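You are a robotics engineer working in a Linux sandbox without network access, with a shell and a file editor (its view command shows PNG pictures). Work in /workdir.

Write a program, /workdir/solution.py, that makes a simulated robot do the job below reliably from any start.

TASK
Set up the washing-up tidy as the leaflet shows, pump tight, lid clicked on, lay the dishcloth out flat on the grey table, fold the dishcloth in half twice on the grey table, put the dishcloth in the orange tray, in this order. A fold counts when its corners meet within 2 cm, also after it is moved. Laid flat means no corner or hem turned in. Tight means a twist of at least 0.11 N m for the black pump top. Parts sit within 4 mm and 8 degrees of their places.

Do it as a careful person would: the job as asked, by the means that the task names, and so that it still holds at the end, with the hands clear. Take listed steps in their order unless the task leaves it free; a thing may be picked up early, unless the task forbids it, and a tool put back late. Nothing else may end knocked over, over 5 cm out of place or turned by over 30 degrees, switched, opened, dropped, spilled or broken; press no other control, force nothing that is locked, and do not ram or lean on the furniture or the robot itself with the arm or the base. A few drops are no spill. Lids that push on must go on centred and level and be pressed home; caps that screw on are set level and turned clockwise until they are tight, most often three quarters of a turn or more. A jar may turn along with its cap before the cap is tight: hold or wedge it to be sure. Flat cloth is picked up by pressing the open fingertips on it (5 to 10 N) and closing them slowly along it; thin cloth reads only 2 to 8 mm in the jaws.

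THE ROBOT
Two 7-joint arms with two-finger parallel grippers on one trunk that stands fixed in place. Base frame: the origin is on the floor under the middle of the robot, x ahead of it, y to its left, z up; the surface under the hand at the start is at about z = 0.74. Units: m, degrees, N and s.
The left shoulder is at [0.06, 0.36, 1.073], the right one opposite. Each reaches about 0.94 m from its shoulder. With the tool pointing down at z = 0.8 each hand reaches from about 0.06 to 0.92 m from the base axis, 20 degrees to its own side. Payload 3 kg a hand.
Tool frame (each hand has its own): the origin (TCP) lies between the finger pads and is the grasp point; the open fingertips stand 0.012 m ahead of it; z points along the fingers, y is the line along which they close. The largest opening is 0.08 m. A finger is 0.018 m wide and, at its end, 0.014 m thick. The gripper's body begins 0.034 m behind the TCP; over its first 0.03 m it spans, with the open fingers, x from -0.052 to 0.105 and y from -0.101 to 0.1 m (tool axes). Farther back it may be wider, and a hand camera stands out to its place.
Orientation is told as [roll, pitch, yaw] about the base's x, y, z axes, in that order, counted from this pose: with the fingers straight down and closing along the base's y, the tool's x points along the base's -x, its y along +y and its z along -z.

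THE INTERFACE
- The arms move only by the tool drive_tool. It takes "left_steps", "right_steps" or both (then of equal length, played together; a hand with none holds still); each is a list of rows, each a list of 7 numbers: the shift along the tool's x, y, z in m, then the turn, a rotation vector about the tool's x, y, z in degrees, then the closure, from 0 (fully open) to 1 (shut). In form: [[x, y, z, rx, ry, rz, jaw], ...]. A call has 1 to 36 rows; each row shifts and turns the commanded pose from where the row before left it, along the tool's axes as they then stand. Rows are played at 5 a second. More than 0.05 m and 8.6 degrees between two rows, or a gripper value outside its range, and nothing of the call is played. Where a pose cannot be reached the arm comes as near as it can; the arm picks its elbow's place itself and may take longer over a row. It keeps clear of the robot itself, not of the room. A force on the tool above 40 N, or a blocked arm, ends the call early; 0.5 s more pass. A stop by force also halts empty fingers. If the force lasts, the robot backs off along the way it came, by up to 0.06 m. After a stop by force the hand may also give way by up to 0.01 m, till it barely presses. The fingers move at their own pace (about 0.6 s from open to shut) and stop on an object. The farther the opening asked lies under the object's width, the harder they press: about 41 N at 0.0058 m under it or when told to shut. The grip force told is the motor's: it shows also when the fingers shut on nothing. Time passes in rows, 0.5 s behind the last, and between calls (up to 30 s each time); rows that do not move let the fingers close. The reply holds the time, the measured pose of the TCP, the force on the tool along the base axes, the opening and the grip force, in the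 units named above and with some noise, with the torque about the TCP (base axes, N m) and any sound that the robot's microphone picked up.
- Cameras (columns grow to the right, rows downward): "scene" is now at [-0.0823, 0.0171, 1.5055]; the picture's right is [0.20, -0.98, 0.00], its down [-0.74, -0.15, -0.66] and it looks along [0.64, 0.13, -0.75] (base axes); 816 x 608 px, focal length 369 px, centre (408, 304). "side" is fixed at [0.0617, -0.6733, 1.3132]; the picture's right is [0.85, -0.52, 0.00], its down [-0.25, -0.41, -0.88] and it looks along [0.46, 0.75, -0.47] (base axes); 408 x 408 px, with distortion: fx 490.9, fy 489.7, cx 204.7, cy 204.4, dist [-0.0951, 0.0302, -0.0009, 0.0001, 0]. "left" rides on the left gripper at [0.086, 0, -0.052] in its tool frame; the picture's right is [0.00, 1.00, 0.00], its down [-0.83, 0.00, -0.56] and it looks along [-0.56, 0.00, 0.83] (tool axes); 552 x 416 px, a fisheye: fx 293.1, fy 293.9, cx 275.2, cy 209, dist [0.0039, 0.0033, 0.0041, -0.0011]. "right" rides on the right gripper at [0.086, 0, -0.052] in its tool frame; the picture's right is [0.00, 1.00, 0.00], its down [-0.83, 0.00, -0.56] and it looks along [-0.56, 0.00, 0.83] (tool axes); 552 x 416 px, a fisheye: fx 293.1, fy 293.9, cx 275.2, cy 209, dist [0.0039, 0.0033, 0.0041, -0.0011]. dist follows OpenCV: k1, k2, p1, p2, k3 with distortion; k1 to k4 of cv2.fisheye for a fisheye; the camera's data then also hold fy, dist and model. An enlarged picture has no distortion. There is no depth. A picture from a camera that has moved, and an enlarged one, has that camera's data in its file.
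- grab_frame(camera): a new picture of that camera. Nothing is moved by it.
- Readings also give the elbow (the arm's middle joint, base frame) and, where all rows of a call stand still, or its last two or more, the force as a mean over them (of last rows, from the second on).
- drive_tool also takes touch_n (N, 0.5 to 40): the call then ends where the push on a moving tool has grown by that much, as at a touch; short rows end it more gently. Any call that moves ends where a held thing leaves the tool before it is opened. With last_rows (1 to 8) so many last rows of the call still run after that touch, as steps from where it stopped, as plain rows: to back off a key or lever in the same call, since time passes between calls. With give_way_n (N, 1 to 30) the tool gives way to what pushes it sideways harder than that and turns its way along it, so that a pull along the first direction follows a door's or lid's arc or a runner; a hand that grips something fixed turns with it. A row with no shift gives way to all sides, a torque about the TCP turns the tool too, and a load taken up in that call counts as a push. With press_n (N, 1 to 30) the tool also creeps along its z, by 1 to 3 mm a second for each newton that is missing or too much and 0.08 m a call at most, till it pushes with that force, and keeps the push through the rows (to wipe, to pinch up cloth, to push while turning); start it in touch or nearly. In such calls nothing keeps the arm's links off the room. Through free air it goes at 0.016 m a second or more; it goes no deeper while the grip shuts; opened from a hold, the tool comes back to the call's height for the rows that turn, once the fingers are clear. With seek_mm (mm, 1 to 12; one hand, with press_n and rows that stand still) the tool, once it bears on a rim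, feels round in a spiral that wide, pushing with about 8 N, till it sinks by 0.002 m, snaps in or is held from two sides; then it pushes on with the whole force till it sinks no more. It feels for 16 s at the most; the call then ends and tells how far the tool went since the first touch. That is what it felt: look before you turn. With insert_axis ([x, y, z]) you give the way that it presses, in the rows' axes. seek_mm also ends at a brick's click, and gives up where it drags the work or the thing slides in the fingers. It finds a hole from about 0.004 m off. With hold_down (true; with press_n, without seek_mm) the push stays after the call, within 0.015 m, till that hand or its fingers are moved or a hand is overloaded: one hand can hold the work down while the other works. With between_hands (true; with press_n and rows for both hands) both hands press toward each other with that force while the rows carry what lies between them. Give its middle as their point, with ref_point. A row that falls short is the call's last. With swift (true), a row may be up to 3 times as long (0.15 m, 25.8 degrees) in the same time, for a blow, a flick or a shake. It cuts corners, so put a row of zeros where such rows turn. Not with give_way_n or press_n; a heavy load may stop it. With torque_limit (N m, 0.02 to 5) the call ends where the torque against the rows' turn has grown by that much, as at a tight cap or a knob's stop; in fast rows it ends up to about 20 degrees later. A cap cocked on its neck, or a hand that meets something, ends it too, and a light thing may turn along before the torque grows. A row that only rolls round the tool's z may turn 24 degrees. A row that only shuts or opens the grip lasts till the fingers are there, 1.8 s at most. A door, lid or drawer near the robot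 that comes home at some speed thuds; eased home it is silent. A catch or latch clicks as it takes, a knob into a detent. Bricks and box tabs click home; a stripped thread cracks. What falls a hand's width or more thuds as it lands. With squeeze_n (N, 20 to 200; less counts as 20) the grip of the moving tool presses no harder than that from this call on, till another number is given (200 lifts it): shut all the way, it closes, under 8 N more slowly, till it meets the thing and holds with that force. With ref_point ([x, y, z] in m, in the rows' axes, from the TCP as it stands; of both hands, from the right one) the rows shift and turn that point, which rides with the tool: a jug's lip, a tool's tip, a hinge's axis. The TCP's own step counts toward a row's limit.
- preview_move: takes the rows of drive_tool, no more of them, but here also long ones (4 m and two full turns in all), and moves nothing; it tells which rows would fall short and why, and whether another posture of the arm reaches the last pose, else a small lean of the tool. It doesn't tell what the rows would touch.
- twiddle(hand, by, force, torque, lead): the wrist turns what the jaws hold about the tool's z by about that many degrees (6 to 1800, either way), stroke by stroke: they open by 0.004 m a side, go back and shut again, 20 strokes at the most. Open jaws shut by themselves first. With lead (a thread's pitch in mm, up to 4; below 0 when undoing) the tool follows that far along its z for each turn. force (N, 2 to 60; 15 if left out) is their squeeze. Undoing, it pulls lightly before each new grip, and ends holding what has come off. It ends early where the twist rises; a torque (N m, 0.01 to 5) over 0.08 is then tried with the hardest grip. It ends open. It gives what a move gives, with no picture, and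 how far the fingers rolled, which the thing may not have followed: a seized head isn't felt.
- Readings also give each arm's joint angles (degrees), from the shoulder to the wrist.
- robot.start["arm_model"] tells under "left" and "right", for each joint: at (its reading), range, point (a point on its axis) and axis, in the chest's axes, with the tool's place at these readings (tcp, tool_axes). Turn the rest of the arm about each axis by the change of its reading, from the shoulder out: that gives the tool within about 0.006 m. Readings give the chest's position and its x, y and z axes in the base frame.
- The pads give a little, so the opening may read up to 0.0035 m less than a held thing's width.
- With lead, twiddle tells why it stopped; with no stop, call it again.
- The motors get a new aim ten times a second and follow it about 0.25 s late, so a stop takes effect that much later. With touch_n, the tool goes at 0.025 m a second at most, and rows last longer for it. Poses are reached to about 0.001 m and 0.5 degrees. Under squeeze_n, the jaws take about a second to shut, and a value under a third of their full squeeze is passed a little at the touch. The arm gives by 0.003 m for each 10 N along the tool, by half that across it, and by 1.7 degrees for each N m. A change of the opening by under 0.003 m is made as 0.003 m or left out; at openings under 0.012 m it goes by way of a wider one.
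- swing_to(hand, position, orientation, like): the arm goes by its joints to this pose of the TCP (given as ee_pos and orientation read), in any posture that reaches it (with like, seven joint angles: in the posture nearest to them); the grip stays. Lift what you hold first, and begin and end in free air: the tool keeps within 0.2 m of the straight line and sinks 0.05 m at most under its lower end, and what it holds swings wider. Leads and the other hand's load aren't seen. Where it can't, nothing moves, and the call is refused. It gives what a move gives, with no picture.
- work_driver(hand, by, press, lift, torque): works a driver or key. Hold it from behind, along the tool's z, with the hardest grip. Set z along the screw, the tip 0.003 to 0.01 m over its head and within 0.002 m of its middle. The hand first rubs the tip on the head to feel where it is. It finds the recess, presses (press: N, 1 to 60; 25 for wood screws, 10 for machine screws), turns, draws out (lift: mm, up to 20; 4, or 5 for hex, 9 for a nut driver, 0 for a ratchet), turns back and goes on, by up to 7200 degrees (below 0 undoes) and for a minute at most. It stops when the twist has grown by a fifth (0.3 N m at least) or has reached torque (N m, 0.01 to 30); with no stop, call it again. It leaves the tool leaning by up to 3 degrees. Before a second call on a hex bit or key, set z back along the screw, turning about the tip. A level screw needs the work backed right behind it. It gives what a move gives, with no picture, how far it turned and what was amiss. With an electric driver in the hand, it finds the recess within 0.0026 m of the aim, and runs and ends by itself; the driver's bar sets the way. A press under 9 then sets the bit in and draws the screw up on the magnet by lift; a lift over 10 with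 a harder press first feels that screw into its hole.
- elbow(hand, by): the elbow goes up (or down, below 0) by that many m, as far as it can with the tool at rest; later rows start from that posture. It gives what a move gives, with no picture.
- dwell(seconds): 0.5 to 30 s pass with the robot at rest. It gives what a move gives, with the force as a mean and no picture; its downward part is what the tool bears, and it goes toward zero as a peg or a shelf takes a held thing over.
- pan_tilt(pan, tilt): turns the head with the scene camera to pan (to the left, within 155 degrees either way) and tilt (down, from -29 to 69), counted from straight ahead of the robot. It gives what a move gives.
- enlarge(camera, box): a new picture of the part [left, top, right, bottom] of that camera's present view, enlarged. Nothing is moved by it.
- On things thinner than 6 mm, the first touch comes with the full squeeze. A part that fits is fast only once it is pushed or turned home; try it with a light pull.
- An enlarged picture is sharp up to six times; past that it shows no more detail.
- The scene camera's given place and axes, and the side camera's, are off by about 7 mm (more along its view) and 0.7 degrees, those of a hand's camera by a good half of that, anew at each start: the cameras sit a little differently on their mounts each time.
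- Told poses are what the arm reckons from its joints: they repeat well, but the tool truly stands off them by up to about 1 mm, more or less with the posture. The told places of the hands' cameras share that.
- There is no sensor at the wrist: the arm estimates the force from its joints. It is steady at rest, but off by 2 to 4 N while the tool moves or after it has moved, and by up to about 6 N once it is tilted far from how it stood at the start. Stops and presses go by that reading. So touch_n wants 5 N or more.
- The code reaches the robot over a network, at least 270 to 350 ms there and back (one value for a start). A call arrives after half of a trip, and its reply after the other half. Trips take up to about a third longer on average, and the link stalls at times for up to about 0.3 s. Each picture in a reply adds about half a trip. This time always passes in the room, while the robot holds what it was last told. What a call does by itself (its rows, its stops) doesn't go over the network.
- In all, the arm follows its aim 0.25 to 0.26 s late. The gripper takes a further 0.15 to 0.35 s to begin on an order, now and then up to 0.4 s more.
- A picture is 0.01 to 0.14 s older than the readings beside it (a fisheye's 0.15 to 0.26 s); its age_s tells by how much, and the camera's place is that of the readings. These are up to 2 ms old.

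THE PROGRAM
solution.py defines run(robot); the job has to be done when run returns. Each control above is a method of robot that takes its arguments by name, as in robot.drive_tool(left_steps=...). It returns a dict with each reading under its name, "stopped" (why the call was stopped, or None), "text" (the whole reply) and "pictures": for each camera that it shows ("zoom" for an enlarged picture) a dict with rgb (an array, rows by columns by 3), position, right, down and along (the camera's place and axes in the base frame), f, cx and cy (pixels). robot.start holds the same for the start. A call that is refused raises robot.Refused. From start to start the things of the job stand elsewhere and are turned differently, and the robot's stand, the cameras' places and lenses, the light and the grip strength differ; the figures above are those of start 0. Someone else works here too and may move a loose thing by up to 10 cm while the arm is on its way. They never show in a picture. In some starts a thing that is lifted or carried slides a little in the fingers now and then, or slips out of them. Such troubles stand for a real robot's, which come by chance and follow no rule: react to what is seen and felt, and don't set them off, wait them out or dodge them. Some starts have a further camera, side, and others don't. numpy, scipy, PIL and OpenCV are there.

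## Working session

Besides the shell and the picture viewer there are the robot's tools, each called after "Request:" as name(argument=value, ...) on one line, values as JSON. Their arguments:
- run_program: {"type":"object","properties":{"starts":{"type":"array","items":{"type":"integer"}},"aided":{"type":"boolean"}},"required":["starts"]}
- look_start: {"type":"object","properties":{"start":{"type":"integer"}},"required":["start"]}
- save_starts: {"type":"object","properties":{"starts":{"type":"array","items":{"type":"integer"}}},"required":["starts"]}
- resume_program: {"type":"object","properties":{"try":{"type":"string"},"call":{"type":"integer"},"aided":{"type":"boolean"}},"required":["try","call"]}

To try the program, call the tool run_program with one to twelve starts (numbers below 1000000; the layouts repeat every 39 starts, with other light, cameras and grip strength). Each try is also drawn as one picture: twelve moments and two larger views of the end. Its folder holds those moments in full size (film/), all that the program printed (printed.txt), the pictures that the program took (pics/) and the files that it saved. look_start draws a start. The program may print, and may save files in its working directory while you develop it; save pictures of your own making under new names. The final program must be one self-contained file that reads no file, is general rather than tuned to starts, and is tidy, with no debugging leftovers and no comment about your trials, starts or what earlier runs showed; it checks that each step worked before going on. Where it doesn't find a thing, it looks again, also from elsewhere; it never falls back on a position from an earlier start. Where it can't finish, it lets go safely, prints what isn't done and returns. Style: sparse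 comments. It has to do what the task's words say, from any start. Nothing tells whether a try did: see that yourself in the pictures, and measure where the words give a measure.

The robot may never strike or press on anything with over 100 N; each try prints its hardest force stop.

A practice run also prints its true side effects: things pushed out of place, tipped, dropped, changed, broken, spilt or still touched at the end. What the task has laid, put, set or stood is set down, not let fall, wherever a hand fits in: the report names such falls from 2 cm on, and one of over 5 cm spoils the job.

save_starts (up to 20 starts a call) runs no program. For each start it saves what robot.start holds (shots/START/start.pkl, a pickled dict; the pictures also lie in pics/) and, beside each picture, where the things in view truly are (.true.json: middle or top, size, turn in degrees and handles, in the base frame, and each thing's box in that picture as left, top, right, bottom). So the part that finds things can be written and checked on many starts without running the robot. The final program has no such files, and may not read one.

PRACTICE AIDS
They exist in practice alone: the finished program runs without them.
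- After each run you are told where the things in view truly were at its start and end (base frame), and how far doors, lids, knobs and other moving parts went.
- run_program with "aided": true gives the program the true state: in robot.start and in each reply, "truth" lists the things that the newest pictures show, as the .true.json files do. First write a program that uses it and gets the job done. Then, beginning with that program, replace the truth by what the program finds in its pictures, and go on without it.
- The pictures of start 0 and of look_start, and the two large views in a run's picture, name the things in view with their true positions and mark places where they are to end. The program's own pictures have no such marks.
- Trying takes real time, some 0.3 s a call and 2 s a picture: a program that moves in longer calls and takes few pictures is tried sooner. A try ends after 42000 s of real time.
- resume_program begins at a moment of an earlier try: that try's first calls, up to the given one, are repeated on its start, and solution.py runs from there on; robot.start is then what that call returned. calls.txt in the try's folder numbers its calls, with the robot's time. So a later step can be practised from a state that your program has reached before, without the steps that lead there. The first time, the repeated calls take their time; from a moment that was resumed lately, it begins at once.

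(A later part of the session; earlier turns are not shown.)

```bash
cd /workdir; cat src/a_core.py; cat src/h_run.py; cat dev/r_mix.py; cat dev/b.sh
```

```text
"""Sets up the washing-up tidy, lays the dishcloth flat, folds it twice and puts it in the tray."""
from collections import namedtuple
from contextlib import suppress

import cv2
import numpy as np
from scipy import ndimage
from scipy.optimize import least_squares
from scipy.spatial.transform import Rotation

TABLE = 0.74
AHEAD, LEFT, UP = np.eye(3)
OPEN = 0.08
GIVE = 0.00045  # m per N that the arm yields downward


class Trouble(Exception):
    """A step did not work out."""


# ---------------------------------------------------------------- geometry

def vec(*parts):
    return np.hstack(parts).astype(float)


def norm(v):
    return np.linalg.norm(v, axis=-1)


def unit(v):
    return v / np.maximum(norm(v), 1e-12)[..., None]


def wrap(angle, period=360.0):
    return (angle + period / 2) % period - period / 2


def heading(angle):
    a = np.radians(angle)
    return np.stack([np.cos(a), np.sin(a), np.zeros_like(a)], -1)


def bearing(v):
    return np.degrees(np.arctan2(v[..., 1], v[..., 0]))


def at_height(p, z):
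    return vec(p[:2], z)


def spin(rotvec):
    return Rotation.from_rotvec(rotvec, degrees=True).as_matrix()


def spin_of(matrix):
    return Rotation.from_matrix(matrix).as_rotvec(degrees=True)


def tool_axes(yaw, pitch=0.0, roll=0.0):
    return Rotation.from_euler('xyz', [roll, pitch, yaw], degrees=True).as_matrix() * [-1, 1, -1]


def apply(matrix, v):
    return (matrix @ v[..., None])[..., 0]


def spins(rotvecs):
    return spin(rotvecs.reshape(-1, 3)).reshape(rotvecs.shape + (3,))


def lattice(*ranges):
    return np.stack(np.meshgrid(*ranges, indexing='ij'), -1).reshape(-1, len(ranges))


def balls(points, radius=0.0):
    points = np.atleast_2d(points)
    return np.c_[points, np.full(len(points), radius)]


# ---------------------------------------------------------------- obstacles

def box(centre, size, axes=np.eye(3)):
    def distance(points):
        d = np.abs((points - centre) @ axes) - np.asarray(size) / 2
        return norm(np.maximum(d, 0)) + np.minimum(d.max(-1), 0)
    return distance


def cylinder(foot, axis, radius, low, high):
    def distance(points):
        d = points - foot
        along = d @ axis
        across = np.sqrt(np.maximum((d * d).sum(-1) - along ** 2, 0)) - radius
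        beyond = np.maximum(low - along, along - high)
        return np.hypot(np.maximum(across, 0), np.maximum(beyond, 0)) + np.minimum(np.maximum(across, beyond), 0)
    return distance


def half_space(point, normal):
    return lambda points: (points - point) @ normal


def cluster(spheres):
    def distance(points):
        squares = (points ** 2).sum(-1)[..., None] - 2 * points @ spheres[:, :3].T + (spheres[:, :3] ** 2).sum(-1)
        return (np.sqrt(np.maximum(squares, 0)) - spheres[:, 3]).min(-1)
    return distance


def clearance(solids, spheres):
    """Least distance of each set of spheres (..., n, 4) from the solids."""
    least = np.full(spheres.shape[:-2], 1.0)
    for solid in solids:
        least = np.minimum(least, (solid(spheres[..., :3]) - spheres[..., 3]).min(-1))
    return least


def separation(first, second):
    """Least distance between two sets of spheres (..., n, 4)."""
    a, b = first[..., :3], second[..., :3]
    squares = (a ** 2).sum(-1)[..., :, None] - 2 * a @ np.swapaxes(b, -1, -2) + (b ** 2).sum(-1)[..., None, :]
    return (np.sqrt(np.maximum(squares, 0)) - first[..., :, None, 3] - second[..., None, :, 3]).min((-1, -2))


def carried(spheres, pos, axes):
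    centres = spheres[:, :3] @ np.swapaxes(axes, -1, -2) + pos[..., None, :]
    return np.concatenate([centres, np.broadcast_to(spheres[:, 3:], centres.shape[:-1] + (1,))], -1)


def finger_spheres(gap):
    outline = [(0, 0.012), (0.014, 0.012), (0, -0.002), (0.016, -0.002), (0.021, -0.014), (0.027, -0.027)]
    return balls([(x, side * (gap / 2 + y), z) for side in (-1, 1) for x in (-0.009, 0, 0.009) for y, z in outline])


PALM = np.vstack([
    balls(lattice([-0.012, 0.012], np.linspace(-0.093, 0.093, 15), [-0.043]), 0.009),
    balls(lattice([0], np.linspace(-0.082, 0.082, 7), [-0.062, -0.09]), 0.022),
    balls(lattice([-0.043], [-0.008, 0.008], [-0.051, -0.073]), 0.01),
    balls([(0.094, 0, -0.062)], 0.021),
    balls(np.linspace((0.03, 0, -0.09), (0.075, 0, -0.07), 5), 0.009),
    balls(lattice([0], [0], [-0.125, -0.155, -0.2]), 0.046),
    balls(lattice([0], [-0.075, 0.075], [-0.13]), 0.026)])
HULL = np.vstack([PALM[PALM[:, 3] > 0.02], balls(lattice([0], [-0.035, 0, 0.035], [-0.012]), 0.025), balls((-0.038, 0, -0.062), 0.019)])


# ---------------------------------------------------------------- kinematics

class Chain:
    """Kinematics of one arm, for many postures at once (angles in degrees)."""

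    def __init__(self, model, chest, chest_axes, side):
        frame = np.array(chest_axes, float).T
        self.at = np.array(model['at'], float)
        self.low, self.high = np.array(model['range'], float).T
        self.points = np.array(model['point']) @ frame.T + chest
        self.axes = unit(np.array(model['axis']) @ frame.T)
        self.tcp = frame @ model['tcp'] + chest
        self.tool = Rotation.from_matrix(frame @ np.array(model['tool_axes']).T).as_matrix()
        shoulder, _, upper, elbow, wrist, _, last = self.points
        ahead = self.axes[4] * np.sign(self.axes[4] @ (wrist - elbow))
        inward = -side * self.axes[5]
        self.flesh = {
            2: np.vstack([balls(np.linspace(shoulder, upper, 4)[1:], 0.075), balls(elbow + side * 0.05 * self.axes[3], 0.066)]),
            3: np.vstack([balls(elbow - side * 0.05 * self.axes[3], 0.066), balls(wrist - 0.37 * ahead, 0.07)]),
            4: np.vstack([balls([wrist - d * ahead for d in (0.3, 0.24)], 0.064),
                          balls([wrist - d * ahead + s * inward for d, s in ((0.18, 0.04), (0.12, 0.07), (0.06, 0.08))], 0.052),
                          balls(wrist + 0.07 * inward, 0.061)]),
            5: np.vstack([balls(np.linspace(wrist, last - 0.145 * self.tool[:, 2], 3), 0.054), balls(last - 0.045 * self.tool[:, 2], 0.05)])}

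    def links(self, q):
        turn, shift, frames = np.eye(3), np.zeros(3), []
        for i in range(7):
            a = np.radians(q[..., i] - self.at[i])[..., None, None]
            k = np.cross(np.eye(3), self.axes[i])
            step = np.eye(3) + np.sin(a) * k + (1 - np.cos(a)) * (k @ k)
            shift = shift + apply(turn, self.points[i] - step @ self.points[i])
            turn = turn @ step
            frames.append((turn, shift))
        return frames

    def pose(self, q):
        turn, shift = self.links(q)[-1]
        return turn @ self.tcp + shift, turn @ self.tool

    def spheres(self, q):
        frames = self.links(q)
        return np.concatenate([carried(s, frames[i][1], frames[i][0]) for i, s in self.flesh.items()], -2)

    def approach(self, q, pos, axes, rounds, swivel=None):
        """Least joint motion toward the pose; with swivel, the elbow goes that far out of the arm's upright plane."""
        for _ in range(rounds):
            frames = self.links(q)
            points = np.stack([turn @ p + shift for (turn, shift), p in zip(frames, self.points)], -2)
            hinges = np.stack([turn @ a for (turn, _), a in zip(frames, self.axes)], -2)
            turn, shift = frames[-1]
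            now = turn @ self.tcp + shift
            twist = 0.5 * np.cross(turn @ self.tool, axes, axis=-2).sum(-1)
            error = np.concatenate([pos - now, 0.3 * twist], -1)
            slope = np.concatenate([np.cross(hinges, now[..., None, :] - points), 0.3 * hinges], -1)
            if swivel is not None:
                across = unit(np.cross(UP, points[..., 4, :] - self.points[0]))
                out = ((points[..., 3, :] - self.points[0]) * across).sum(-1)
                lever = (np.cross(hinges, points[..., 3:4, :] - points) * across[..., None, :]).sum(-1) * (np.arange(7) < 3)
                error = np.concatenate([error, 0.3 * (swivel - out)[..., None]], -1)
                slope = np.concatenate([slope, 0.3 * lever[..., None]], -1)
            damped = np.swapaxes(slope, -1, -2) @ slope + 2e-5 * np.eye(error.shape[-1])
            step = np.degrees(slope @ np.linalg.solve(damped, error[..., None]))[..., 0]
            q = q + step / np.maximum(np.abs(step).max(-1, keepdims=True) / 25, 1)
        return q

    def solve(self, pos, axes, swivel):
        wrist = pos - 0.207 * axes[..., 2] - self.points[0]
        q = np.zeros(pos.shape[:-1] + (7,)) + [0, 0, 0, 120, 0, 60, 0]
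        q[..., 0] = bearing(wrist) * self.axes[0, 2]
        q[..., 1] = np.interp(norm(wrist[..., :2]), [0.3, 0.55, 0.8], [-35, 5, 65])
        q[..., 3] = np.interp(norm(wrist), [0.3, 0.55, 0.8], [165, 125, 45])
        for _ in range(2):
            turn, _ = self.links(q)[-1]
            now = turn @ self.tool
            rest = np.swapaxes(now, -1, -2) @ axes
            roll = np.degrees(np.arctan2(rest[..., 1, 0] - rest[..., 0, 1], rest[..., 0, 0] + rest[..., 1, 1]))
            q[..., 6] += roll * np.sign(self.axes[6] @ self.tool[:, 2])
            q = self.approach(q, pos, axes, 9, swivel)
        # Of the two shoulder postures with the same elbow, take the one whose upper arm is not rolled over.
        q[..., :3] = np.where(np.abs(wrap(q[..., 2:3])) > 100, q[..., :3] * (1, -1, 1) + (180, 0, 180), q[..., :3])
        middle = (self.low + self.high) / 2
        return self.approach(middle + wrap(q - middle), pos, axes, 3)

    def follow(self, q, positions, axes):
        """Postures along a path (first index), and for each step whether the arm gets there in comfort."""
        path = []
        for p, a in zip(positions, axes):
            q = self.approach(q, p, a, 3)
            path.append(q)
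        path = np.array(path)
        p, a = self.pose(path)
        reached = (norm(p - positions) < 0.001) & (np.abs(a - axes).max((-1, -2)) < 0.01)
        return path, reached & (self.leeway(path) > 3) & (path[..., 3] > 30)

    def leeway(self, q):
        return np.minimum(q - self.low, self.high - q).min(-1)

    def unsteadiness(self, q):
        """Where the joints turn far for a little height, the arm misjudges its force and chatters in contact."""
        pos, axes = self.pose(q)
        return np.maximum(norm(self.approach(q, pos + 0.001 * UP, axes, 1) - q) - 0.33, 0)


# ---------------------------------------------------------------- the robot

Pose = namedtuple('Pose', 'pos axes')
Station = namedtuple('Station', 'cost pos axes above q room tag')


class Hand:
    def __init__(self, body, name, side):
        start = body.robot.start
        self.body, self.name, self.side = body, name, side
        self.chain = Chain(start['arm_model'][name], np.array(start['chest position']), start['chest axes'], side)
        self.load = np.zeros((0, 4))
        self.read(start)
        self.aim = Pose(self.pos, self.axes)
        self.jaw = self.closure

    def read(self, reply):
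        if self.name + '_ee_pos' in reply:
            self.pos, angles, self.force, self.torque, self.q = (
                np.array(reply[f'{self.name}_{key}'], float) for key in ('ee_pos', 'orientation', 'ft_force', 'ft_torque', 'joint angles'))
            self.axes = tool_axes(*angles[::-1])
            self.gap = reply[self.name + '_finger_gap']
            self.closure = 1.0 if reply[self.name + '_grasp_force'] > 5 else float(np.clip(1 - self.gap / OPEN, 0, 1))

    @property
    def other(self):
        return self.body.right if self.side > 0 else self.body.left

    def spheres(self, q, load=None):
        load = self.load if load is None else load
        own = np.vstack([PALM, finger_spheres(self.gap), load])
        return np.concatenate([self.chain.spheres(q), carried(own, *self.chain.pose(q))], -2)

    def hull(self, q):
        return np.concatenate([self.chain.spheres(q), carried(HULL, *self.chain.pose(q))], -2)

    def bulk(self):
        return cluster(self.hull(self.q))

    def stations(self, options, solids, gap, rise, margin=0.003, load=None, near=(), alone=False, keep=40):
        """Ranks tool poses (pos, axes, cost, tag) that can be reached straight down from `rise` above.

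        The solids in `near` only have to clear the palm and the arm.
        """
        if not options:
            return []
        pos, axes, cost = (np.array([o[i] for o in options], float) for i in range(3))
        fingers = finger_spheres(gap) if load is None else np.vstack([finger_spheres(gap), load])
        solids, near, mate = list(solids), list(near), [] if alone else [self.other.bulk()]
        room = clearance(solids + near, carried(PALM, pos, axes))
        for share in (0, 0.15, 0.4, 1):
            ok = room > margin
            lifted = pos[ok] + share * rise * UP
            room[ok] = np.minimum(room[ok], clearance(solids, carried(fingers, lifted, axes[ok])))
            if share:
                room[ok] = np.minimum(room[ok], clearance(solids + near, carried(PALM, lifted, axes[ok])))
        wrist = norm(pos - 0.207 * axes[..., 2] - self.chain.points[0])
        usable = np.flatnonzero((room > margin) & (wrist < 0.81))
        order = usable[np.argsort((cost + crowding(room))[usable])]
        found = []
        for first in range(0, len(order), keep):
            swivels = -self.side * np.array([0, 0.07, 0.15, -0.07])
            index = np.repeat(order[first:first + keep], len(swivels))
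            swivel = np.tile(swivels, len(index) // len(swivels))
            heights = np.linspace(0, rise, 2 + int(rise / 0.03))[:, None, None] * UP
            q = self.chain.solve(pos[index], axes[index], swivel)
            path, fine = self.chain.follow(q, pos[index] + heights, np.broadcast_to(axes[index], (len(heights),) + axes[index].shape))
            arm_room = clearance(solids + near + mate, self.chain.spheres(path)).min(0)
            hand_room = clearance(mate, carried(PALM, pos[index] + heights, axes[index])).min(0)
            strain = (np.maximum(15 - self.chain.leeway(path).min(0), 0) / 10 + np.maximum(12 - np.abs(path[..., 5]).min(0), 0) / 6
                      + np.maximum(45 - path[..., 3].min(0), 0) / 15 + np.abs(path[-1] - self.q).max(-1) / 300 + (q[:, 2] / 90) ** 2
                      + 6 * self.chain.unsteadiness(q))
            total = cost[index] + crowding(room[index]) + crowding(np.minimum(arm_room, hand_room) / 2) + strain
            for k in np.flatnonzero(fine.all(0) & (arm_room > margin + 0.003) & (hand_room > 0.01)):
                i = index[k]
                found.append(Station(total[k], pos[i], axes[i], pos[i] + rise * UP, path[-1, k], room[i], options[i][3]))
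            if len(found) > 5:
                break
        return sorted(found, key=lambda s: s.cost)

    def swing_room(self, start, end, solids, level):
        """Clearance of a move by the joints, or -1 if it strays or tips what is held."""
        q = np.linspace(start, end, 3 + int(np.abs(end - start).max() / 4))
        pos, axes = self.chain.pose(q)
        line = np.linspace(pos[0], pos[-1], 20)
        stray = norm(pos[:, None] - line).min(1).max() > 0.17 or pos[:, 2].min() < min(pos[0, 2], pos[-1, 2]) - 0.04
        if stray or (level and (axes[:, 2] @ axes[0, 2]).min() < np.cos(np.radians(level))):
            return -1
        room = clearance(solids, self.spheres(q))
        needed = np.minimum(np.minimum(room[0] + 0.002 * np.arange(len(q)), room[-1] + 0.002 * np.arange(len(q))[::-1]) - 0.003, 0.025)
        return (room - needed).min()

    def route(self, goal, solids, level, detour):
        solids = list(solids) + [self.other.bulk()]
        if not detour and self.swing_room(self.q, goal, solids, level) > 0:
            return [goal]
        (start_pos, start_axes), (end_pos, end_axes) = self.chain.pose(self.q), self.chain.pose(goal)
        random = np.random.default_rng(detour)
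        for attempt in range(13 * detour, 60):
            count = 1 + attempt % 3
            shares = (np.arange(count) + random.uniform(0.2, 0.8, count) if attempt > 2 else np.arange(count) + 0.5) / count
            q = self.q + shares[:, None] * (goal - self.q)
            pos = start_pos + shares[:, None] * (end_pos - start_pos)
            pos = pos + [0, -0.03 * self.side, 0.03] + random.uniform(-1, 1, (count, 3)) * min(0.004 * attempt, 0.12) + 0.002 * attempt * UP
            axes = self.chain.pose(q)[1]
            if level:
                lean = np.cross(apply(axes, start_axes[2]), UP)
                axes = spin(np.degrees(np.arcsin(np.clip(norm(lean), 0, 1)))[:, None] * unit(lean)) @ axes
            q = self.chain.approach(q, pos, axes, 8)
            stops = [self.q, *q, goal]
            free = self.chain.leeway(q).min() > 3 and clearance(solids, self.spheres(q)).min() > 0.02
            if free and all(self.swing_room(a, b, solids, level) > 0 for a, b in zip(stops, stops[1:])):
                return stops[1:]
        return None

    def swing(self, stations, solids, level=None):
        """Goes above the first of the stations to which there is a free way."""
        queue = [(station, 0) for station in stations[:8]]
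        for station, detour in queue:
            route = self.route(station.q, solids, level, detour)
            if route is None:
                continue
            try:
                for q in route:
                    pos, axes = (station.above, station.axes) if q is route[-1] else self.chain.pose(q)
                    angles = Rotation.from_matrix(axes * [-1, 1, -1]).as_euler('xyz', degrees=True)
                    reply = self.body.call('swing_to', hand=self.name, position=pos.tolist(), orientation=angles.tolist(), like=q.tolist())
                    self.aim = Pose(self.pos, self.axes) if reply['stopped'] else Pose(pos, axes)
                    if reply['stopped']:
                        raise Trouble(f'the {self.name} arm was stopped: {reply["stopped"]}')
                return station
            except self.body.robot.Refused as e:
                log('   REFUSED', e)  #DEV
                queue.append((station, detour + 1))
        raise Trouble(f'there is no free way for the {self.name} arm')

    def go_home(self, solids):
        pos = vec(0.4, 0.36 if self.side > 0 else -0.48, 1.1)
        if norm(self.pos - pos) > 0.03:
            self.swing(self.stations([(pos, tool_axes(yaw), abs(yaw) / 50, None) for yaw in (0, -20, 20)], solids, self.gap, 0.0), solids)

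    def park(self, solids):
        try:
            self.go_home(solids)
        except Trouble:
            self.other.go_home(solids)
            self.go_home(solids)

    def rows(self, poses):
        rows = []
        for pos, axes, jaw in poses:
            rows.append([*((pos - self.aim.pos) @ self.aim.axes).tolist(), *spin_of(self.aim.axes.T @ axes).tolist(), float(jaw)])
            self.aim, self.jaw = Pose(pos, axes), float(jaw)
        return rows

    def resync(self, stopped, pressed):
        """Rows count from the commanded pose, which stops and presses shift."""
        if stopped:
            self.aim = Pose(self.pos, self.axes)
            if abs(self.closure - self.jaw) > 0.05:
                self.jaw = self.closure
        elif pressed:
            self.aim = Pose(self.pos - GIVE * self.force[2] * UP, self.aim.axes)
        elif norm(self.force) < 7 and (norm(self.aim.pos - self.pos) > 0.005 or norm(spin_of(self.aim.axes @ self.axes.T)) > 1.5):
            self.aim = Pose(self.pos, self.axes)

    def path(self, pos=None, axes=None, step=0.03, turn=7.0, count=1, start=None):
        start = start or self.aim
        shift = np.zeros(3) if pos is None else pos - start[0]
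        rotvec = np.zeros(3) if axes is None else spin_of(axes @ start[1].T)
        count = int(max(count, np.ceil(norm(shift) / step), np.ceil(norm(rotvec) / turn)))
        return [(start[0] + s * shift, spin(s * rotvec) @ start[1], self.jaw) for s in np.arange(1, count + 1) / count]

    def move(self, pos=None, axes=None, step=0.03, turn=7.0, count=1, **options):
        return self.body.play({self: self.path(pos, axes, step, turn, count)}, **options)

    def set_gap(self, gap, **options):
        self.jaw = float(np.clip(1 - gap / OPEN, 0, 1))
        return self.move(**options)

    def press(self, force, rows, **options):
        return self.move(count=rows, press_n=force, insert_axis=(-UP @ self.axes).tolist(), **options)


def crowding(room):
    return 3 * np.exp(-np.maximum(room, 0) / 0.007)


class Body:
    def __init__(self, robot):
        self.robot = robot
        self.left, self.right = Hand(self, 'left', 1), Hand(self, 'right', -1)
        self.heard = ''

    def call(self, control, **arguments):
        reply = getattr(self.robot, control)(**arguments)
        self.left.read(reply)
        self.right.read(reply)
        self.heard += str(reply.get('heard') or '')
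        trace(self, control, arguments, reply)  #DEV
        return reply

    def play(self, paths, **options):
        rows = {hand.name + '_steps': hand.rows(poses) for hand, poses in paths.items()}
        for first in range(0, len(next(iter(rows.values()))), 36):
            reply = self.call('drive_tool', **{key: r[first:first + 36] for key, r in rows.items()}, **options)
            if reply['stopped']:
                break
        for hand in paths:
            hand.resync(reply['stopped'], 'press_n' in options)
        return reply
def run(robot):
    body, room = Body(robot), Room()
    eyes = Eyes(body, room)
    jobs = {'setting up the tidy': Tidy, 'laying out, folding and stowing the dishcloth': Laundry}
    if start_no() in _LOG.get('cloth first', ()): jobs = dict(list(jobs.items())[::-1])  #DEV
    try:
        eyes.explore()
        for job, worker in list(jobs.items()):
            worker(body, room, eyes).work()
            del jobs[job]
            log('DONE', job)  #DEV
        print('The tidy is set up and the folded dishcloth is in the tray.')
    except (Trouble, robot.Refused) as trouble:
        log('FAILED', trouble)  #DEV
        print(f'Not done: {"; ".join(jobs)} ({trouble}).')
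    for hand in (body.left, body.right):
        with suppress(Trouble):
            hand.park(room.solids())
_look = Eyes.look
def look(self, wide=False):
    got = {}
    call = self.body.call
    def spy(control, **a):
        got['r'] = call(control, **a); return got['r']
    self.body.call = spy
    try: sight = _look(self, wide)
    finally: del self.body.call
    if _LOG.get('keep') and 'runs' in os.getcwd():
        p = dict(got['r']['pictures']['left' if wide else 'zoom']); p['rgb'] = cv2.imencode('.png', np.asarray(p['rgb'], np.uint8))[1]
        with open('sights.pkl', 'ab') as f:
            pickle.dump(dict(tag=_LOG['keep'], n=_LOG['n'], wide=wide, picture=p, holder=self.hand.axes, tcp=self.hand.pos, gap=self.hand.gap, mount=self.mount, grey=self.grey,
                             truth={NAMES.get(k, k): v for k, v in _LOG['truth'].items()}, things={k: tuple(v) for k, v in self.room.things.items()},
                             edges=(self.room.front, self.room.wall), fitted=list(self.room.fitted), load=self.hand.load), f)
    return sight
Eyes.look = look
def topple(tidy, name, grip, origin, random):
    hand, room = tidy.hand, tidy.room
    solids, options = room.solids()[1:], []
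    for k in range(150):
        yaw = random.uniform(0, 360); foot = origin.pos + random.normal(0, 0.02 + k / 3000, 3) * (1, 1, 0)
        if foot[0] < room.front + 0.09 or clearance(solids, spheres_of(name, toppled(name, foot + ROUND[name][-1][-1] / 2 * heading(yaw), yaw))) < 0.008: continue
        for roll in range(0, 360, 90):
            pose = Pose(at_height(foot, TABLE + ROUND[name][0][0] * np.sin(np.radians(55))), spin(yaw * UP) @ spin([0, 55, 0]) @ spin(roll * UP))
            options.append((*tool_on(pose, grip), k / 50, yaw))
    station = hand.swing(hand.stations(options, room.solids(), OPEN, 0.1), room.solids())
    tidy.lower(station.pos, 0.008); hand.set_gap(OPEN); tidy.origin, hand.load = None, np.zeros((0, 4))
    hand.move(station.above)
    log('TOPPLED', name, 'toward', round(station.tag))
    return station.tag
_run, _pick = run, Tidy.pick
def pick(self, name, stations, width):
    origin = self.room.things[name]
    grip = _pick(self, name, stations, width)
    if name in _LOG.get('topple', []) and not lies(origin):
        _LOG['topple'].remove(name)
        topple(self, name, grip, origin, np.random.default_rng(start_no()))
        raise Trouble('toppled ' + name)
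    return grip
Tidy.pick = pick
_move = Hand.move
def move(self, pos=None, axes=None, step=0.03, **options):
    tidy = _LOG.get('tidy')
    if tidy and step == 0.02 and tidy.origin and len(self.load) and self.side > 0:
        name = next(n for n in PARTS if n not in tidy.room.things)
        if name in _LOG['drop']:
            _LOG['drop'].remove(name); random = _LOG['random']; room = tidy.room
            own = np.vstack([PALM, finger_spheres(OPEN)])
            for k in range(200):
                tilt = spin(random.uniform(0, 20) * heading(random.uniform(0, 360))) @ self.aim.axes
                if k == 0: swing = random.uniform() < 0.45
                top = self.aim.pos + (RISE if swing else random.uniform(0.07, RISE)) * UP
                end = top + swing * random.uniform(0.1, 1) * at_height(room.seat(name) - top, 0)
                more = 0.04 * unit(end - top) if swing else 0.02 * UP
                if clearance(room.solids(), carried(np.vstack([own, self.load]), np.linspace(top, end + more, 12), tilt)).min() > 0.004: break
            else:
                tilt, end, more = self.aim.axes, top, 0.02 * UP
            _move(self, top, step=0.02); way = self.path(end, tilt, 0.02)
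            way += [(p, a, 0.0) for p, a, _ in self.path(end + more, count=2, start=way[-1])]
            self.body.play({self: way + way[-1:] * 2}); self.set_gap(OPEN)
            log('DROPPED', name, 'in swing' if swing else 'in lift', end)
            raise Trouble('dropped ' + name)
    return _move(self, pos, axes, step, **options)
Hand.move = move
_work = Tidy.work
def work(self):
    if _LOG.get('drop'): _LOG['tidy'] = self
    _work(self)
Tidy.work = work
_scoop = Laundry.scoop
def scoop(self, plan, least):
    _scoop(self, plan, least)
    self.body.call('grab_frame', camera='scene'); C = true_cloth()[0]; left = list(plan)[0]
    log('   SCOOPED', np.round(1000 * (C[np.argsort(C[:, 0])] - left.pos)).astype(int).tolist(), 'span %.0f' % (1000 * norm(left.pos - list(plan)[-1].pos)))
Laundry.scoop = scoop
def run(robot):
    n = start_no(); _LOG['keep'] = 'x'
    _LOG['cap'] = 3200; _LOG['cloth first'] = range(1000, 2000)
    if 2000 <= n < 3000:
        _LOG['topple'] = [['bottle', 'tin'], ['brush', 'tin'], ['bottle', 'brush']][n % 3]; Laundry.work = lambda self: None
    if 4000 <= n < 6000:
        _LOG['random'] = r = np.random.default_rng(n); Laundry.work = lambda self: None
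        _LOG['drop'] = list(r.choice(list(PARTS), 4, replace=False, p=np.array([3, 2, 1.5, 3, 3, 1]) / 13.5)); log('WILL DROP', _LOG['drop'])
    if 1000 <= n < 2000: Tidy.work = lambda self: None
    try: _run(robot)
    except TimeoutError: log('FAILED cap'); print('cap')
    C, op, top = true_cloth()
    print('corners apart %.0f mm, open %.2f' % (1000 * norm(C[:, None] - C).max(), op))

cd /workdir
if [ "$1" = final ]; then python3 dev/build.py final src/a_core.py src/b_room.py src/c_view.py src/e_sheet.py src/d_parts.py src/f_tidy.py src/g_courses.py src/g_laundry.py src/h_run.py
else python3 dev/build.py $2 src/a_core.py src/b_room.py src/c_view.py dev/told.py src/e_sheet.py src/d_parts.py src/f_tidy.py src/g_courses.py src/g_laundry.py src/h_run.py dev/$1.py; fi
```

```bash
cd /workdir; cat dev/a.sh; grep -n "TROUBLE\|DROPPED\|REFUSED" runs/047_start4018/log.txt | cut -c1-220 | head -40
```

```text
#!/bin/sh
# compact assembly log from the first drop on
grep -E "TROUBLE|FAILED|relay|set down|DROPPED|COAX|DONE|mouth|  gap|short by|SEEN ($2)" /workdir/runs/$1/log.txt | sed -e 's/np.float32//g; s/  */ /g' | awk '/DROPPED/{f=1} f' | cut -c1-135
52:DROPPED bottle in swing [0.5928 0.413  0.934 ]
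53:TROUBLE dropped bottle
79:TROUBLE the bottle is not where it was
206:   REFUSED it found no way there; nothing moved
377:DROPPED dish in lift [0.3592 0.3315 0.8546]
378:TROUBLE dropped dish
439:DROPPED brush in swing [0.4076 0.4378 0.912 ]
440:TROUBLE dropped brush
470:   REFUSED it found no way there; nothing moved
471:   REFUSED it found no way there; nothing moved
472:   REFUSED it found no way there; nothing moved
473:   REFUSED it found no way there; nothing moved
474:   REFUSED it found no way there; nothing moved
475:   REFUSED it found no way there; nothing moved
476:   REFUSED it found no way there; nothing moved
477:   REFUSED it found no way there; nothing moved
478:   REFUSED it found no way there; nothing moved
479:   REFUSED it found no way there; nothing moved
480:   REFUSED it found no way there; nothing moved
482:   REFUSED it found no way there; nothing moved
483:   REFUSED it found no way there; nothing moved
484:   REFUSED it found no way there; nothing moved
485:   REFUSED it found no way there; nothing moved
486:   REFUSED it found no way there; nothing moved
487:   REFUSED it found no way there; nothing moved
488:   REFUSED it found no way there; nothing moved
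489:   REFUSED it found no way there; nothing moved
490:   REFUSED it found no way there; nothing moved
491:   REFUSED it found no way there; nothing moved
492:   REFUSED it found no way there; nothing moved
493:   REFUSED it found no way there; nothing moved
494:   REFUSED it found no way there; nothing moved
495:   REFUSED it found no way there; nothing moved
496:   REFUSED it found no way there; nothing moved
497:   REFUSED it found no way there; nothing moved
498:   REFUSED it found no way there; nothing moved
499:   REFUSED it found no way there; nothing moved
500:   REFUSED it found no way there; nothing moved
501:   REFUSED it found no way there; nothing moved
502:   REFUSED it found no way there; nothing moved
```

```bash
cd /workdir; cat dev/told.py | head -80
```

```text
NAMES = {'tidy base': 'base', 'brown soap bottle': 'bottle', 'black pump top': 'pump', 'pump block': 'block', 'brush dish': 'dish',
         'round pot brush': 'brush', 'steel tin': 'tin', 'wooden tin lid': 'lid', 'orange tray': 'tray', 'tidy leaflet': 'leaflet'}


def told(name, pose, fit, guess=None):
    t = {NAMES.get(k): v for k, v in _LOG['truth'].items()}.get('base' if 'well' in name else name)
    s = '   SEEN %s fit %.2f at %s yaw %.0f' % (name, fit, pose.pos.round(4), bearing(pose.axes[:, 0 if pose.axes[2, 2] > 0.7 else 2]))
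    if guess is not None: s += ' moved %s' % ((pose.pos - guess.pos)[:2] * 1000).round(1)
    if t:
        c = np.array(t['centre'])
        if 'well' in name: c = c + WELLS[name.split()[0]][0] * heading(t['yaw'])
        p = on(pose, (0.0085, 0, 0.045)) if name == 'pump' else pose.pos
        s += ' err %s true yaw %.0f tilt %.0f foot %.3f' % (((p - c)[:2] * 1000).round(1), t['yaw'], t['tilt'], t['foot_top_z'][0])
    log(s)


def true_cloth():
    c = _LOG['truth'].get('dishcloth')
    return (np.array(c['own_corners']), c['lies_open'], c['top_z']) if c else (np.zeros((4, 3)), 0, 0)


def told_cloth(outline):
    C, op, top = true_cloth()
    _LOG['pic'] = _LOG.get('pic', 0) + 1
    D = norm(C[:, None] - C) * 1000
    log('CLOTH %d share %.2f open %.2f top %.0f' % (_LOG['pic'], outline.share, op, 1000 * (top - TABLE)), ' '.join('(%3.0f %4.0f %2.0f)' % tuple(q) for q in 1000 * (C - TABLE * UP)),
        '| %.0f %.0f %.0f %.0f max %.0f' % (D[0, 1], D[1, 2], D[2, 3], D[3, 0], D.max()), '' if outline.whole else 'CUT')
    if 'runs' not in os.getcwd(): return
    im = np.clip(outline.image[..., ::-1] * 1.3, 0, 255).astype(np.uint8).copy()
    px = lambda p: (int((outline.grid[0, 0, 1] - p[1]) * 1000), int((outline.grid[0, 0, 0] - p[0]) * 1000))
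    if op:
        for i, c in enumerate(C): cv2.circle(im, px(c), 2, (0, 0, 255), -1); cv2.putText(im, str(i), px(c), 0, 0.6, (0, 255, 255))
    _LOG['im'], _LOG['px'] = im, px
    mark()


def mark(*points, text=''):
    if 'im' not in _LOG: return
    for p in points: cv2.circle(_LOG['im'], _LOG['px'](p), 9, (255, 0, 255), 2)
    if text: _LOG['line'] = (_LOG['pic'], _LOG['line'][1] + 1 if _LOG.get('line', (0,))[0] == _LOG['pic'] else 0); cv2.putText(_LOG['im'], text, (80, 520 - 26 * _LOG['line'][1]), 0, 0.8, (0, 255, 255), 2)
    cv2.imwrite('top%02d.jpg' % _LOG['pic'], _LOG['im'][70:530, 70:530])


def told_offer(quad, count, goal):
    C = true_cloth()[0]
    near = [C[norm((C - q)[:, :2]).argmin()] for q in quad[:count]]
    log('   offer off', np.round((quad[:count, 0] - goal[0]) * 1000, 1), 'y %.0f' % (1000 * (quad[:count, 1].mean() - goal[1])), 'true - seen', [np.round((c - q) * 1000).tolist() for c, q in zip(near, quad)])
```

```bash
cd /workdir; sed -n '440,700p' runs/047_start4018/log.txt | cut -c1-230 | uniq -c | head -90
```

```text
      1 TROUBLE dropped brush
      1   #284 t649.9 drive[1]  L[0.4436,0.421,0.9121] o[-8.1,30.7,-54.0] F[0.3,0.2,-1.0] T[0.06,-0.09,0.46] g0.0000  
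      1   #285 t650.9 drive[1]  L[0.4436,0.421,0.9121] o[-8.1,30.7,-54.0] F[0.1,0.1,-0.9] T[0.07,-0.11,0.45] g0.0000  
      1   #286 t652.5 drive[1]  L[0.4436,0.421,0.9121] o[-8.1,30.7,-54.0] F[0.2,0.2,-0.9] T[0.07,-0.09,0.46] g0.0801  
      1   #287 t653.7 drive[2]  L[0.4432,0.4212,0.9396] o[-8.1,30.7,-54.0] F[-0.5,-0.4,-2.0] T[-0.04,0.01,0.2] g0.0801  
      1   #288 t656.2 swing  L[0.5723,0.2691,1.1603] o[0.1,22.1,-29.8] F[0.5,0.3,-0.7] T[0.14,0.03,0.14] g0.0801  
      1   #289 t-1.0 enlar {'camera': 'left', 'box': [110, 0, 440, 295]}   {'1.20 times; it has an f, cx and cy of its own': ''}
      1   #290 t659.6 swing  L[0.4943,0.2681,1.1224] o[-0.2,7.0,50.2] F[-0.1,-0.2,-0.9] T[0.19,0.07,0.12] g0.0801  
      1   #291 t-1.0 enlar {'camera': 'left', 'box': [110, 0, 440, 295]}   {'1.20 times; it has an f, cx and cy of its own': ''}
      1   #292 t665.1 swing  L[0.524,0.3047,1.1246] o[0.1,11.9,-120.1] F[-0.5,-1.9,1.0] T[0.23,0.09,0.11] g0.0801  
      1   #293 t-1.0 enlar {'camera': 'left', 'box': [110, 0, 440, 295]}   {'1.20 times; it has an f, cx and cy of its own': ''}
      1    guesses [('base', np.float32(0.81)), ('base', np.float32(0.81))]
      1    SEEN base fit 2.08 at [0.6385 0.332  0.74  ] yaw -78 err [-0.5 -0. ] true yaw -78 tilt 0 foot 0.740
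      1    SEEN tin fit 2.31 at [0.584  0.4968 0.74  ] yaw 0 err [ 1.  -1.2] true yaw -160 tilt 0 foot 0.740
      1    SEEN lid fit 1.87 at [0.3698 0.1249 0.74  ] yaw 0 err [-0.2  0.9] true yaw 59 tilt 0 foot 0.740
      1    SEEN block fit 2.40 at [0.5053 0.3547 0.74  ] yaw 55 err [ 0.3 -0.3] true yaw -125 tilt 0 foot 0.740
      1    guesses [('brush', np.float32(0.66)), ('brush', np.float32(0.4)), ('lying brush', np.float32(1.15)), ('lying brush', np.float32(0.77))]
      1    SEEN brush fit 1.37 at [0.3531 0.3608 0.7635] yaw -140 err [25.1 21.8] true yaw 132 tilt 92 foot 0.730
      1 PLAN brush 10.5 75.0 0.052 room 0.0096 0.0137
      1 PLAN brush 10.8 75.0 0.052 room 0.0096 0.0137
      1   #294 t676.2 drive[1]  L[0.5239,0.3049,1.1245] o[0.1,11.9,-120.0] F[-0.5,-1.9,1.0] T[0.2,0.09,0.1] g0.0519  
      1   #295 t680.7 swing  L[0.3134,0.3273,0.8834] o[0.2,-15.1,40.2] F[-0.5,0.2,-0.7] T[0.19,-0.07,0.27] g0.0519  
      1   #296 t683.6 drive[2] {'touch_n': 8} L[0.3132,0.3269,0.8337] o[0.2,-15.0,40.3] F[-1.4,0.7,-0.7] T[0.1,-0.26,0.07] g0.0519  
      1   #297 t-1.0 grab_ {'camera': 'left'}   
      1    SEEN brush fit 1.24 at [0.3523 0.3599 0.7635] yaw -139 moved [-0.8 -0.9] err [24.3 20.9] true yaw 132 tilt 92 foot 0.730
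      1   #298 t685.9 drive[1]  L[0.3125,0.3263,0.8237] o[0.0,-15.0,40.7] F[-1.0,0.2,0.5] T[0.03,0.06,0.17] g0.0519  
      1   #299 t689.1 drive[2] {'touch_n': 8} L[0.3121,0.3261,0.763] o[0.1,-15.0,40.7] F[-2.6,-1.2,-0.8] T[0.52,-0.02,0.12] g0.0519  
      1   #300 t691.0 drive[1]  L[0.312,0.3262,0.7632] o[0.1,-14.9,40.7] F[-2.6,-1.3,-0.7] T[0.51,-0.01,0.12] g0.0306  
      1    gap 0.0306
      1   #301 t693.3 drive[6]  L[0.3125,0.3265,0.8839] o[0.1,-14.9,40.7] F[-1.3,-0.1,-0.9] T[0.02,0.01,-0.06] g0.0306  
     11    REFUSED it found no way there; nothing moved
      1   #302 t699.8 swing  L[0.3651,0.3241,0.909] o[-6.2,-20.7,16.1] F[-0.3,0.7,-1.7] T[-0.04,0.21,-0.1] g0.0306  
     29    REFUSED it found no way there; nothing moved
      1 TROUBLE there is no free way for the left arm
      1   #303 t711.8 drive[1]  L[0.365,0.3245,0.9088] o[-6.2,-20.7,16.2] F[-0.2,1.0,-1.6] T[-0.16,0.18,-0.08] g0.0306  
      1   #304 t712.9 drive[1]  L[0.3653,0.3247,0.9097] o[-6.3,-20.7,16.2] F[0.3,0.9,-1.7] T[-0.06,0.12,-0.16] g0.0306  
      1   #305 t714.4 swing  L[0.3124,0.3267,0.8837] o[-0.1,-15.1,40.6] F[-0.8,-0.7,-1.6] T[0.34,-0.14,0.09] g0.0306  
      1   #306 t719.7 drive[4] {'touch_n': 8} L[0.3124,0.3266,0.7731] o[0.0,-14.9,40.6] F[-1.9,-0.2,-1.1] T[0.13,-0.12,0.01] g0.0306  
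      1   #307 t721.4 drive[4] {'touch_n': 6} L[0.3129,0.3269,0.7625] o[0.0,-14.9,40.6] F[-1.2,0.0,-1.7] T[0.13,-0.13,0.13] g0.0308 STOP:row 4 (left hand): touch 
      1    short by -0.0010
      1   #308 t722.4 drive[1]  L[0.3129,0.3268,0.7626] o[0.0,-14.9,40.6] F[-1.2,0.0,-1.7] T[0.12,-0.13,0.13] g0.0308  
      1   #309 t723.8 drive[1]  L[0.3129,0.3267,0.7636] o[0.0,-14.9,40.6] F[-1.2,0.2,-1.2] T[0.17,-0.17,0.13] g0.0418  
      1   #310 t726.8 drive[9]  L[0.312,0.3261,0.9404] o[0.1,-14.9,40.5] F[0.5,-1.2,-1.9] T[0.21,-0.01,-0.06] g0.0418  
      1   #311 t731.3 swing  L[0.5721,0.3297,1.1598] o[-0.1,22.0,30.1] F[-2.0,-0.6,-0.1] T[0.03,-0.3,0.24] g0.0418  
      1   #312 t-1.0 enlar {'camera': 'left', 'box': [110, 0, 440, 295]}   {'1.20 times; it has an f, cx and cy of its own': ''}
      1   #313 t733.8 swing  L[0.4946,0.2687,1.1218] o[-0.1,7.1,50.0] F[0.6,0.1,-1.2] T[0.1,0.2,0.12] g0.0418  
      1   #314 t-1.0 enlar {'camera': 'left', 'box': [110, 0, 440, 295]}   {'1.20 times; it has an f, cx and cy of its own': ''}
      1   #315 t739.2 swing  L[0.5235,0.3055,1.1242] o[0.2,11.8,-119.8] F[-2.2,-0.7,-0.3] T[0.03,-0.39,0.04] g0.0418  
      1   #316 t-1.0 enlar {'camera': 'left', 'box': [110, 0, 440, 295]}   {'1.20 times; it has an f, cx and cy of its own': ''}
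      1    guesses [('base', np.float32(0.8)), ('base', np.float32(0.8))]
      1    SEEN base fit 2.04 at [0.6385 0.3322 0.74  ] yaw -77 err [-0.5  0.2] true yaw -78 tilt 0 foot 0.740
      1    SEEN tin fit 2.25 at [0.5841 0.497  0.74  ] yaw 0 err [ 1.1 -1. ] true yaw -160 tilt 0 foot 0.740
      1    SEEN lid fit 1.89 at [0.3698 0.1248 0.74  ] yaw 0 err [-0.2  0.8] true yaw 59 tilt 0 foot 0.740
      1    SEEN block fit 2.40 at [0.5052 0.3549 0.74  ] yaw 55 err [ 0.2 -0.1] true yaw -125 tilt 0 foot 0.740
      1    guesses [('brush', np.float32(0.64)), ('brush', np.float32(0.51)), ('lying brush', np.float32(1.14)), ('lying brush', np.float32(0.76))]
      1    SEEN brush fit 1.36 at [0.3514 0.3681 0.7635] yaw -139 err [24.4 22.1] true yaw 132 tilt 92 foot 0.733
      1 PLAN brush 10.4 75.0 0.052 room 0.0096 0.0137
      1 PLAN brush 10.7 75.0 0.052 room 0.0096 0.0137
      1   #317 t750.2 drive[1]  L[0.5235,0.3055,1.1241] o[0.1,11.8,-119.7] F[-2.1,-0.9,-0.4] T[0.05,-0.39,0.03] g0.0517  
      1   #318 t754.8 swing  L[0.312,0.334,0.8838] o[0.2,-14.9,41.4] F[-0.8,-0.7,-0.8] T[0.2,-0.05,0.16] g0.0517  
      1   #319 t757.8 drive[2] {'touch_n': 8} L[0.3123,0.3335,0.8336] o[0.1,-14.8,41.4] F[-0.6,-0.9,-1.2] T[0.19,0.01,0.19] g0.0517  
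      1   #320 t-1.0 grab_ {'camera': 'left'}   
      1    SEEN brush fit 1.24 at [0.3499 0.3665 0.7635] yaw -139 moved [-1.5 -1.6] err [22.9 20.5] true yaw 132 tilt 92 foot 0.733
      1   #321 t760.0 drive[1]  L[0.3105,0.3323,0.8233] o[0.1,-14.8,41.6] F[0.0,-0.3,0.0] T[0.11,0.08,0.28] g0.0517  
      1   #322 t763.2 drive[2] {'touch_n': 8} L[0.3111,0.3323,0.7631] o[0.0,-14.9,41.5] F[0.4,-0.4,-0.6] T[0.1,-0.02,0.09] g0.0517  
      1   #323 t765.1 drive[1]  L[0.311,0.3324,0.7632] o[0.0,-14.9,41.5] F[0.3,-0.6,-0.5] T[0.13,-0.02,0.09] g0.0306  
      1    gap 0.0306
      1   #324 t767.3 drive[6]  L[0.3102,0.332,0.8839] o[0.1,-14.9,41.5] F[-1.4,-1.4,-2.4] T[0.29,-0.16,-0.07] g0.0306  
     24    REFUSED it found no way there; nothing moved
      1   #325 t779.8 swing  L[0.387,0.1879,0.9104] o[-16.3,-15.1,13.2] F[1.3,-1.1,-1.1] T[0.19,0.24,0.2] g0.0306  
     16    REFUSED it found no way there; nothing moved
      1 TROUBLE there is no free way for the left arm
      1   #326 t787.1 drive[1]  L[0.3868,0.188,0.9104] o[-16.2,-15.1,13.2] F[1.1,-1.2,-0.9] T[0.2,0.23,0.2] g0.0306  
      1   #327 t788.1 drive[1]  L[0.3868,0.188,0.9104] o[-16.2,-15.1,13.2] F[1.1,-1.2,-1.0] T[0.19,0.23,0.2] g0.0306  
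      1   #328 t790.7 swing  L[0.3105,0.3324,0.8832] o[0.1,-15.1,41.4] F[-1.1,0.2,-2.3] T[0.1,-0.22,0.26] g0.0306  
      1   #329 t796.0 drive[4] {'touch_n': 8} L[0.3111,0.3325,0.7737] o[0.1,-15.1,41.4] F[-1.0,-0.2,0.2] T[0.03,0.05,0.12] g0.0306  
      1   #330 t797.7 drive[4] {'touch_n': 6} L[0.3105,0.3328,0.7631] o[0.1,-15.1,41.4] F[-0.7,0.7,-2.2] T[0.11,0.08,-0.17] g0.0306 STOP:row 4 (left hand): touch 
      1    short by -0.0004
      1   #331 t798.8 drive[1]  L[0.3105,0.3326,0.7632] o[0.1,-15.1,41.4] F[-0.7,0.6,-2.2] T[0.11,0.1,-0.19] g0.0306  
      1   #332 t800.2 drive[1]  L[0.3106,0.3328,0.7636] o[0.1,-15.1,41.4] F[-0.5,0.4,-1.9] T[0.13,0.03,0.0] g0.0416  
      1   #333 t803.4 drive[9]  L[0.3111,0.3325,0.9394] o[0.1,-15.1,41.3] F[-0.3,-1.4,-1.0] T[0.31,-0.07,0.03] g0.0416  
      1   #334 t807.9 swing  L[0.5726,0.3293,1.1596] o[-0.1,22.2,29.9] F[-0.3,-1.0,-0.1] T[0.24,0.01,0.15] g0.0416  
      1   #335 t-1.0 enlar {'camera': 'left', 'box': [110, 0, 440, 295]}   {'1.20 times; it has an f, cx and cy of its own': ''}
      1   #336 t810.4 swing  L[0.4943,0.2682,1.1218] o[0.1,7.1,49.9] F[0.7,-0.2,-1.0] T[0.03,0.2,0.16] g0.0416  
      1   #337 t-1.0 enlar {'camera': 'left', 'box': [110, 0, 440, 295]}   {'1.20 times; it has an f, cx and cy of its own': ''}
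      1   #338 t815.8 swing  L[0.5234,0.3049,1.1244] o[0.1,11.9,-119.9] F[-1.2,-1.1,-0.3] T[0.24,0.01,0.2] g0.0416  
      1   #339 t-1.0 enlar {'camera': 'left', 'box': [110, 0, 440, 295]}   {'1.20 times; it has an f, cx and cy of its own': ''}
      1    guesses [('base', np.float32(0.77)), ('base', np.float32(0.77))]
      1    SEEN base fit 1.98 at [0.6386 0.3322 0.74  ] yaw -77 err [-0.4  0.2] true yaw -78 tilt 0 foot 0.740
      1    SEEN tin fit 2.22 at [0.5841 0.4972 0.74  ] yaw 0 err [ 1.1 -0.8] true yaw -160 tilt 0 foot 0.740
```

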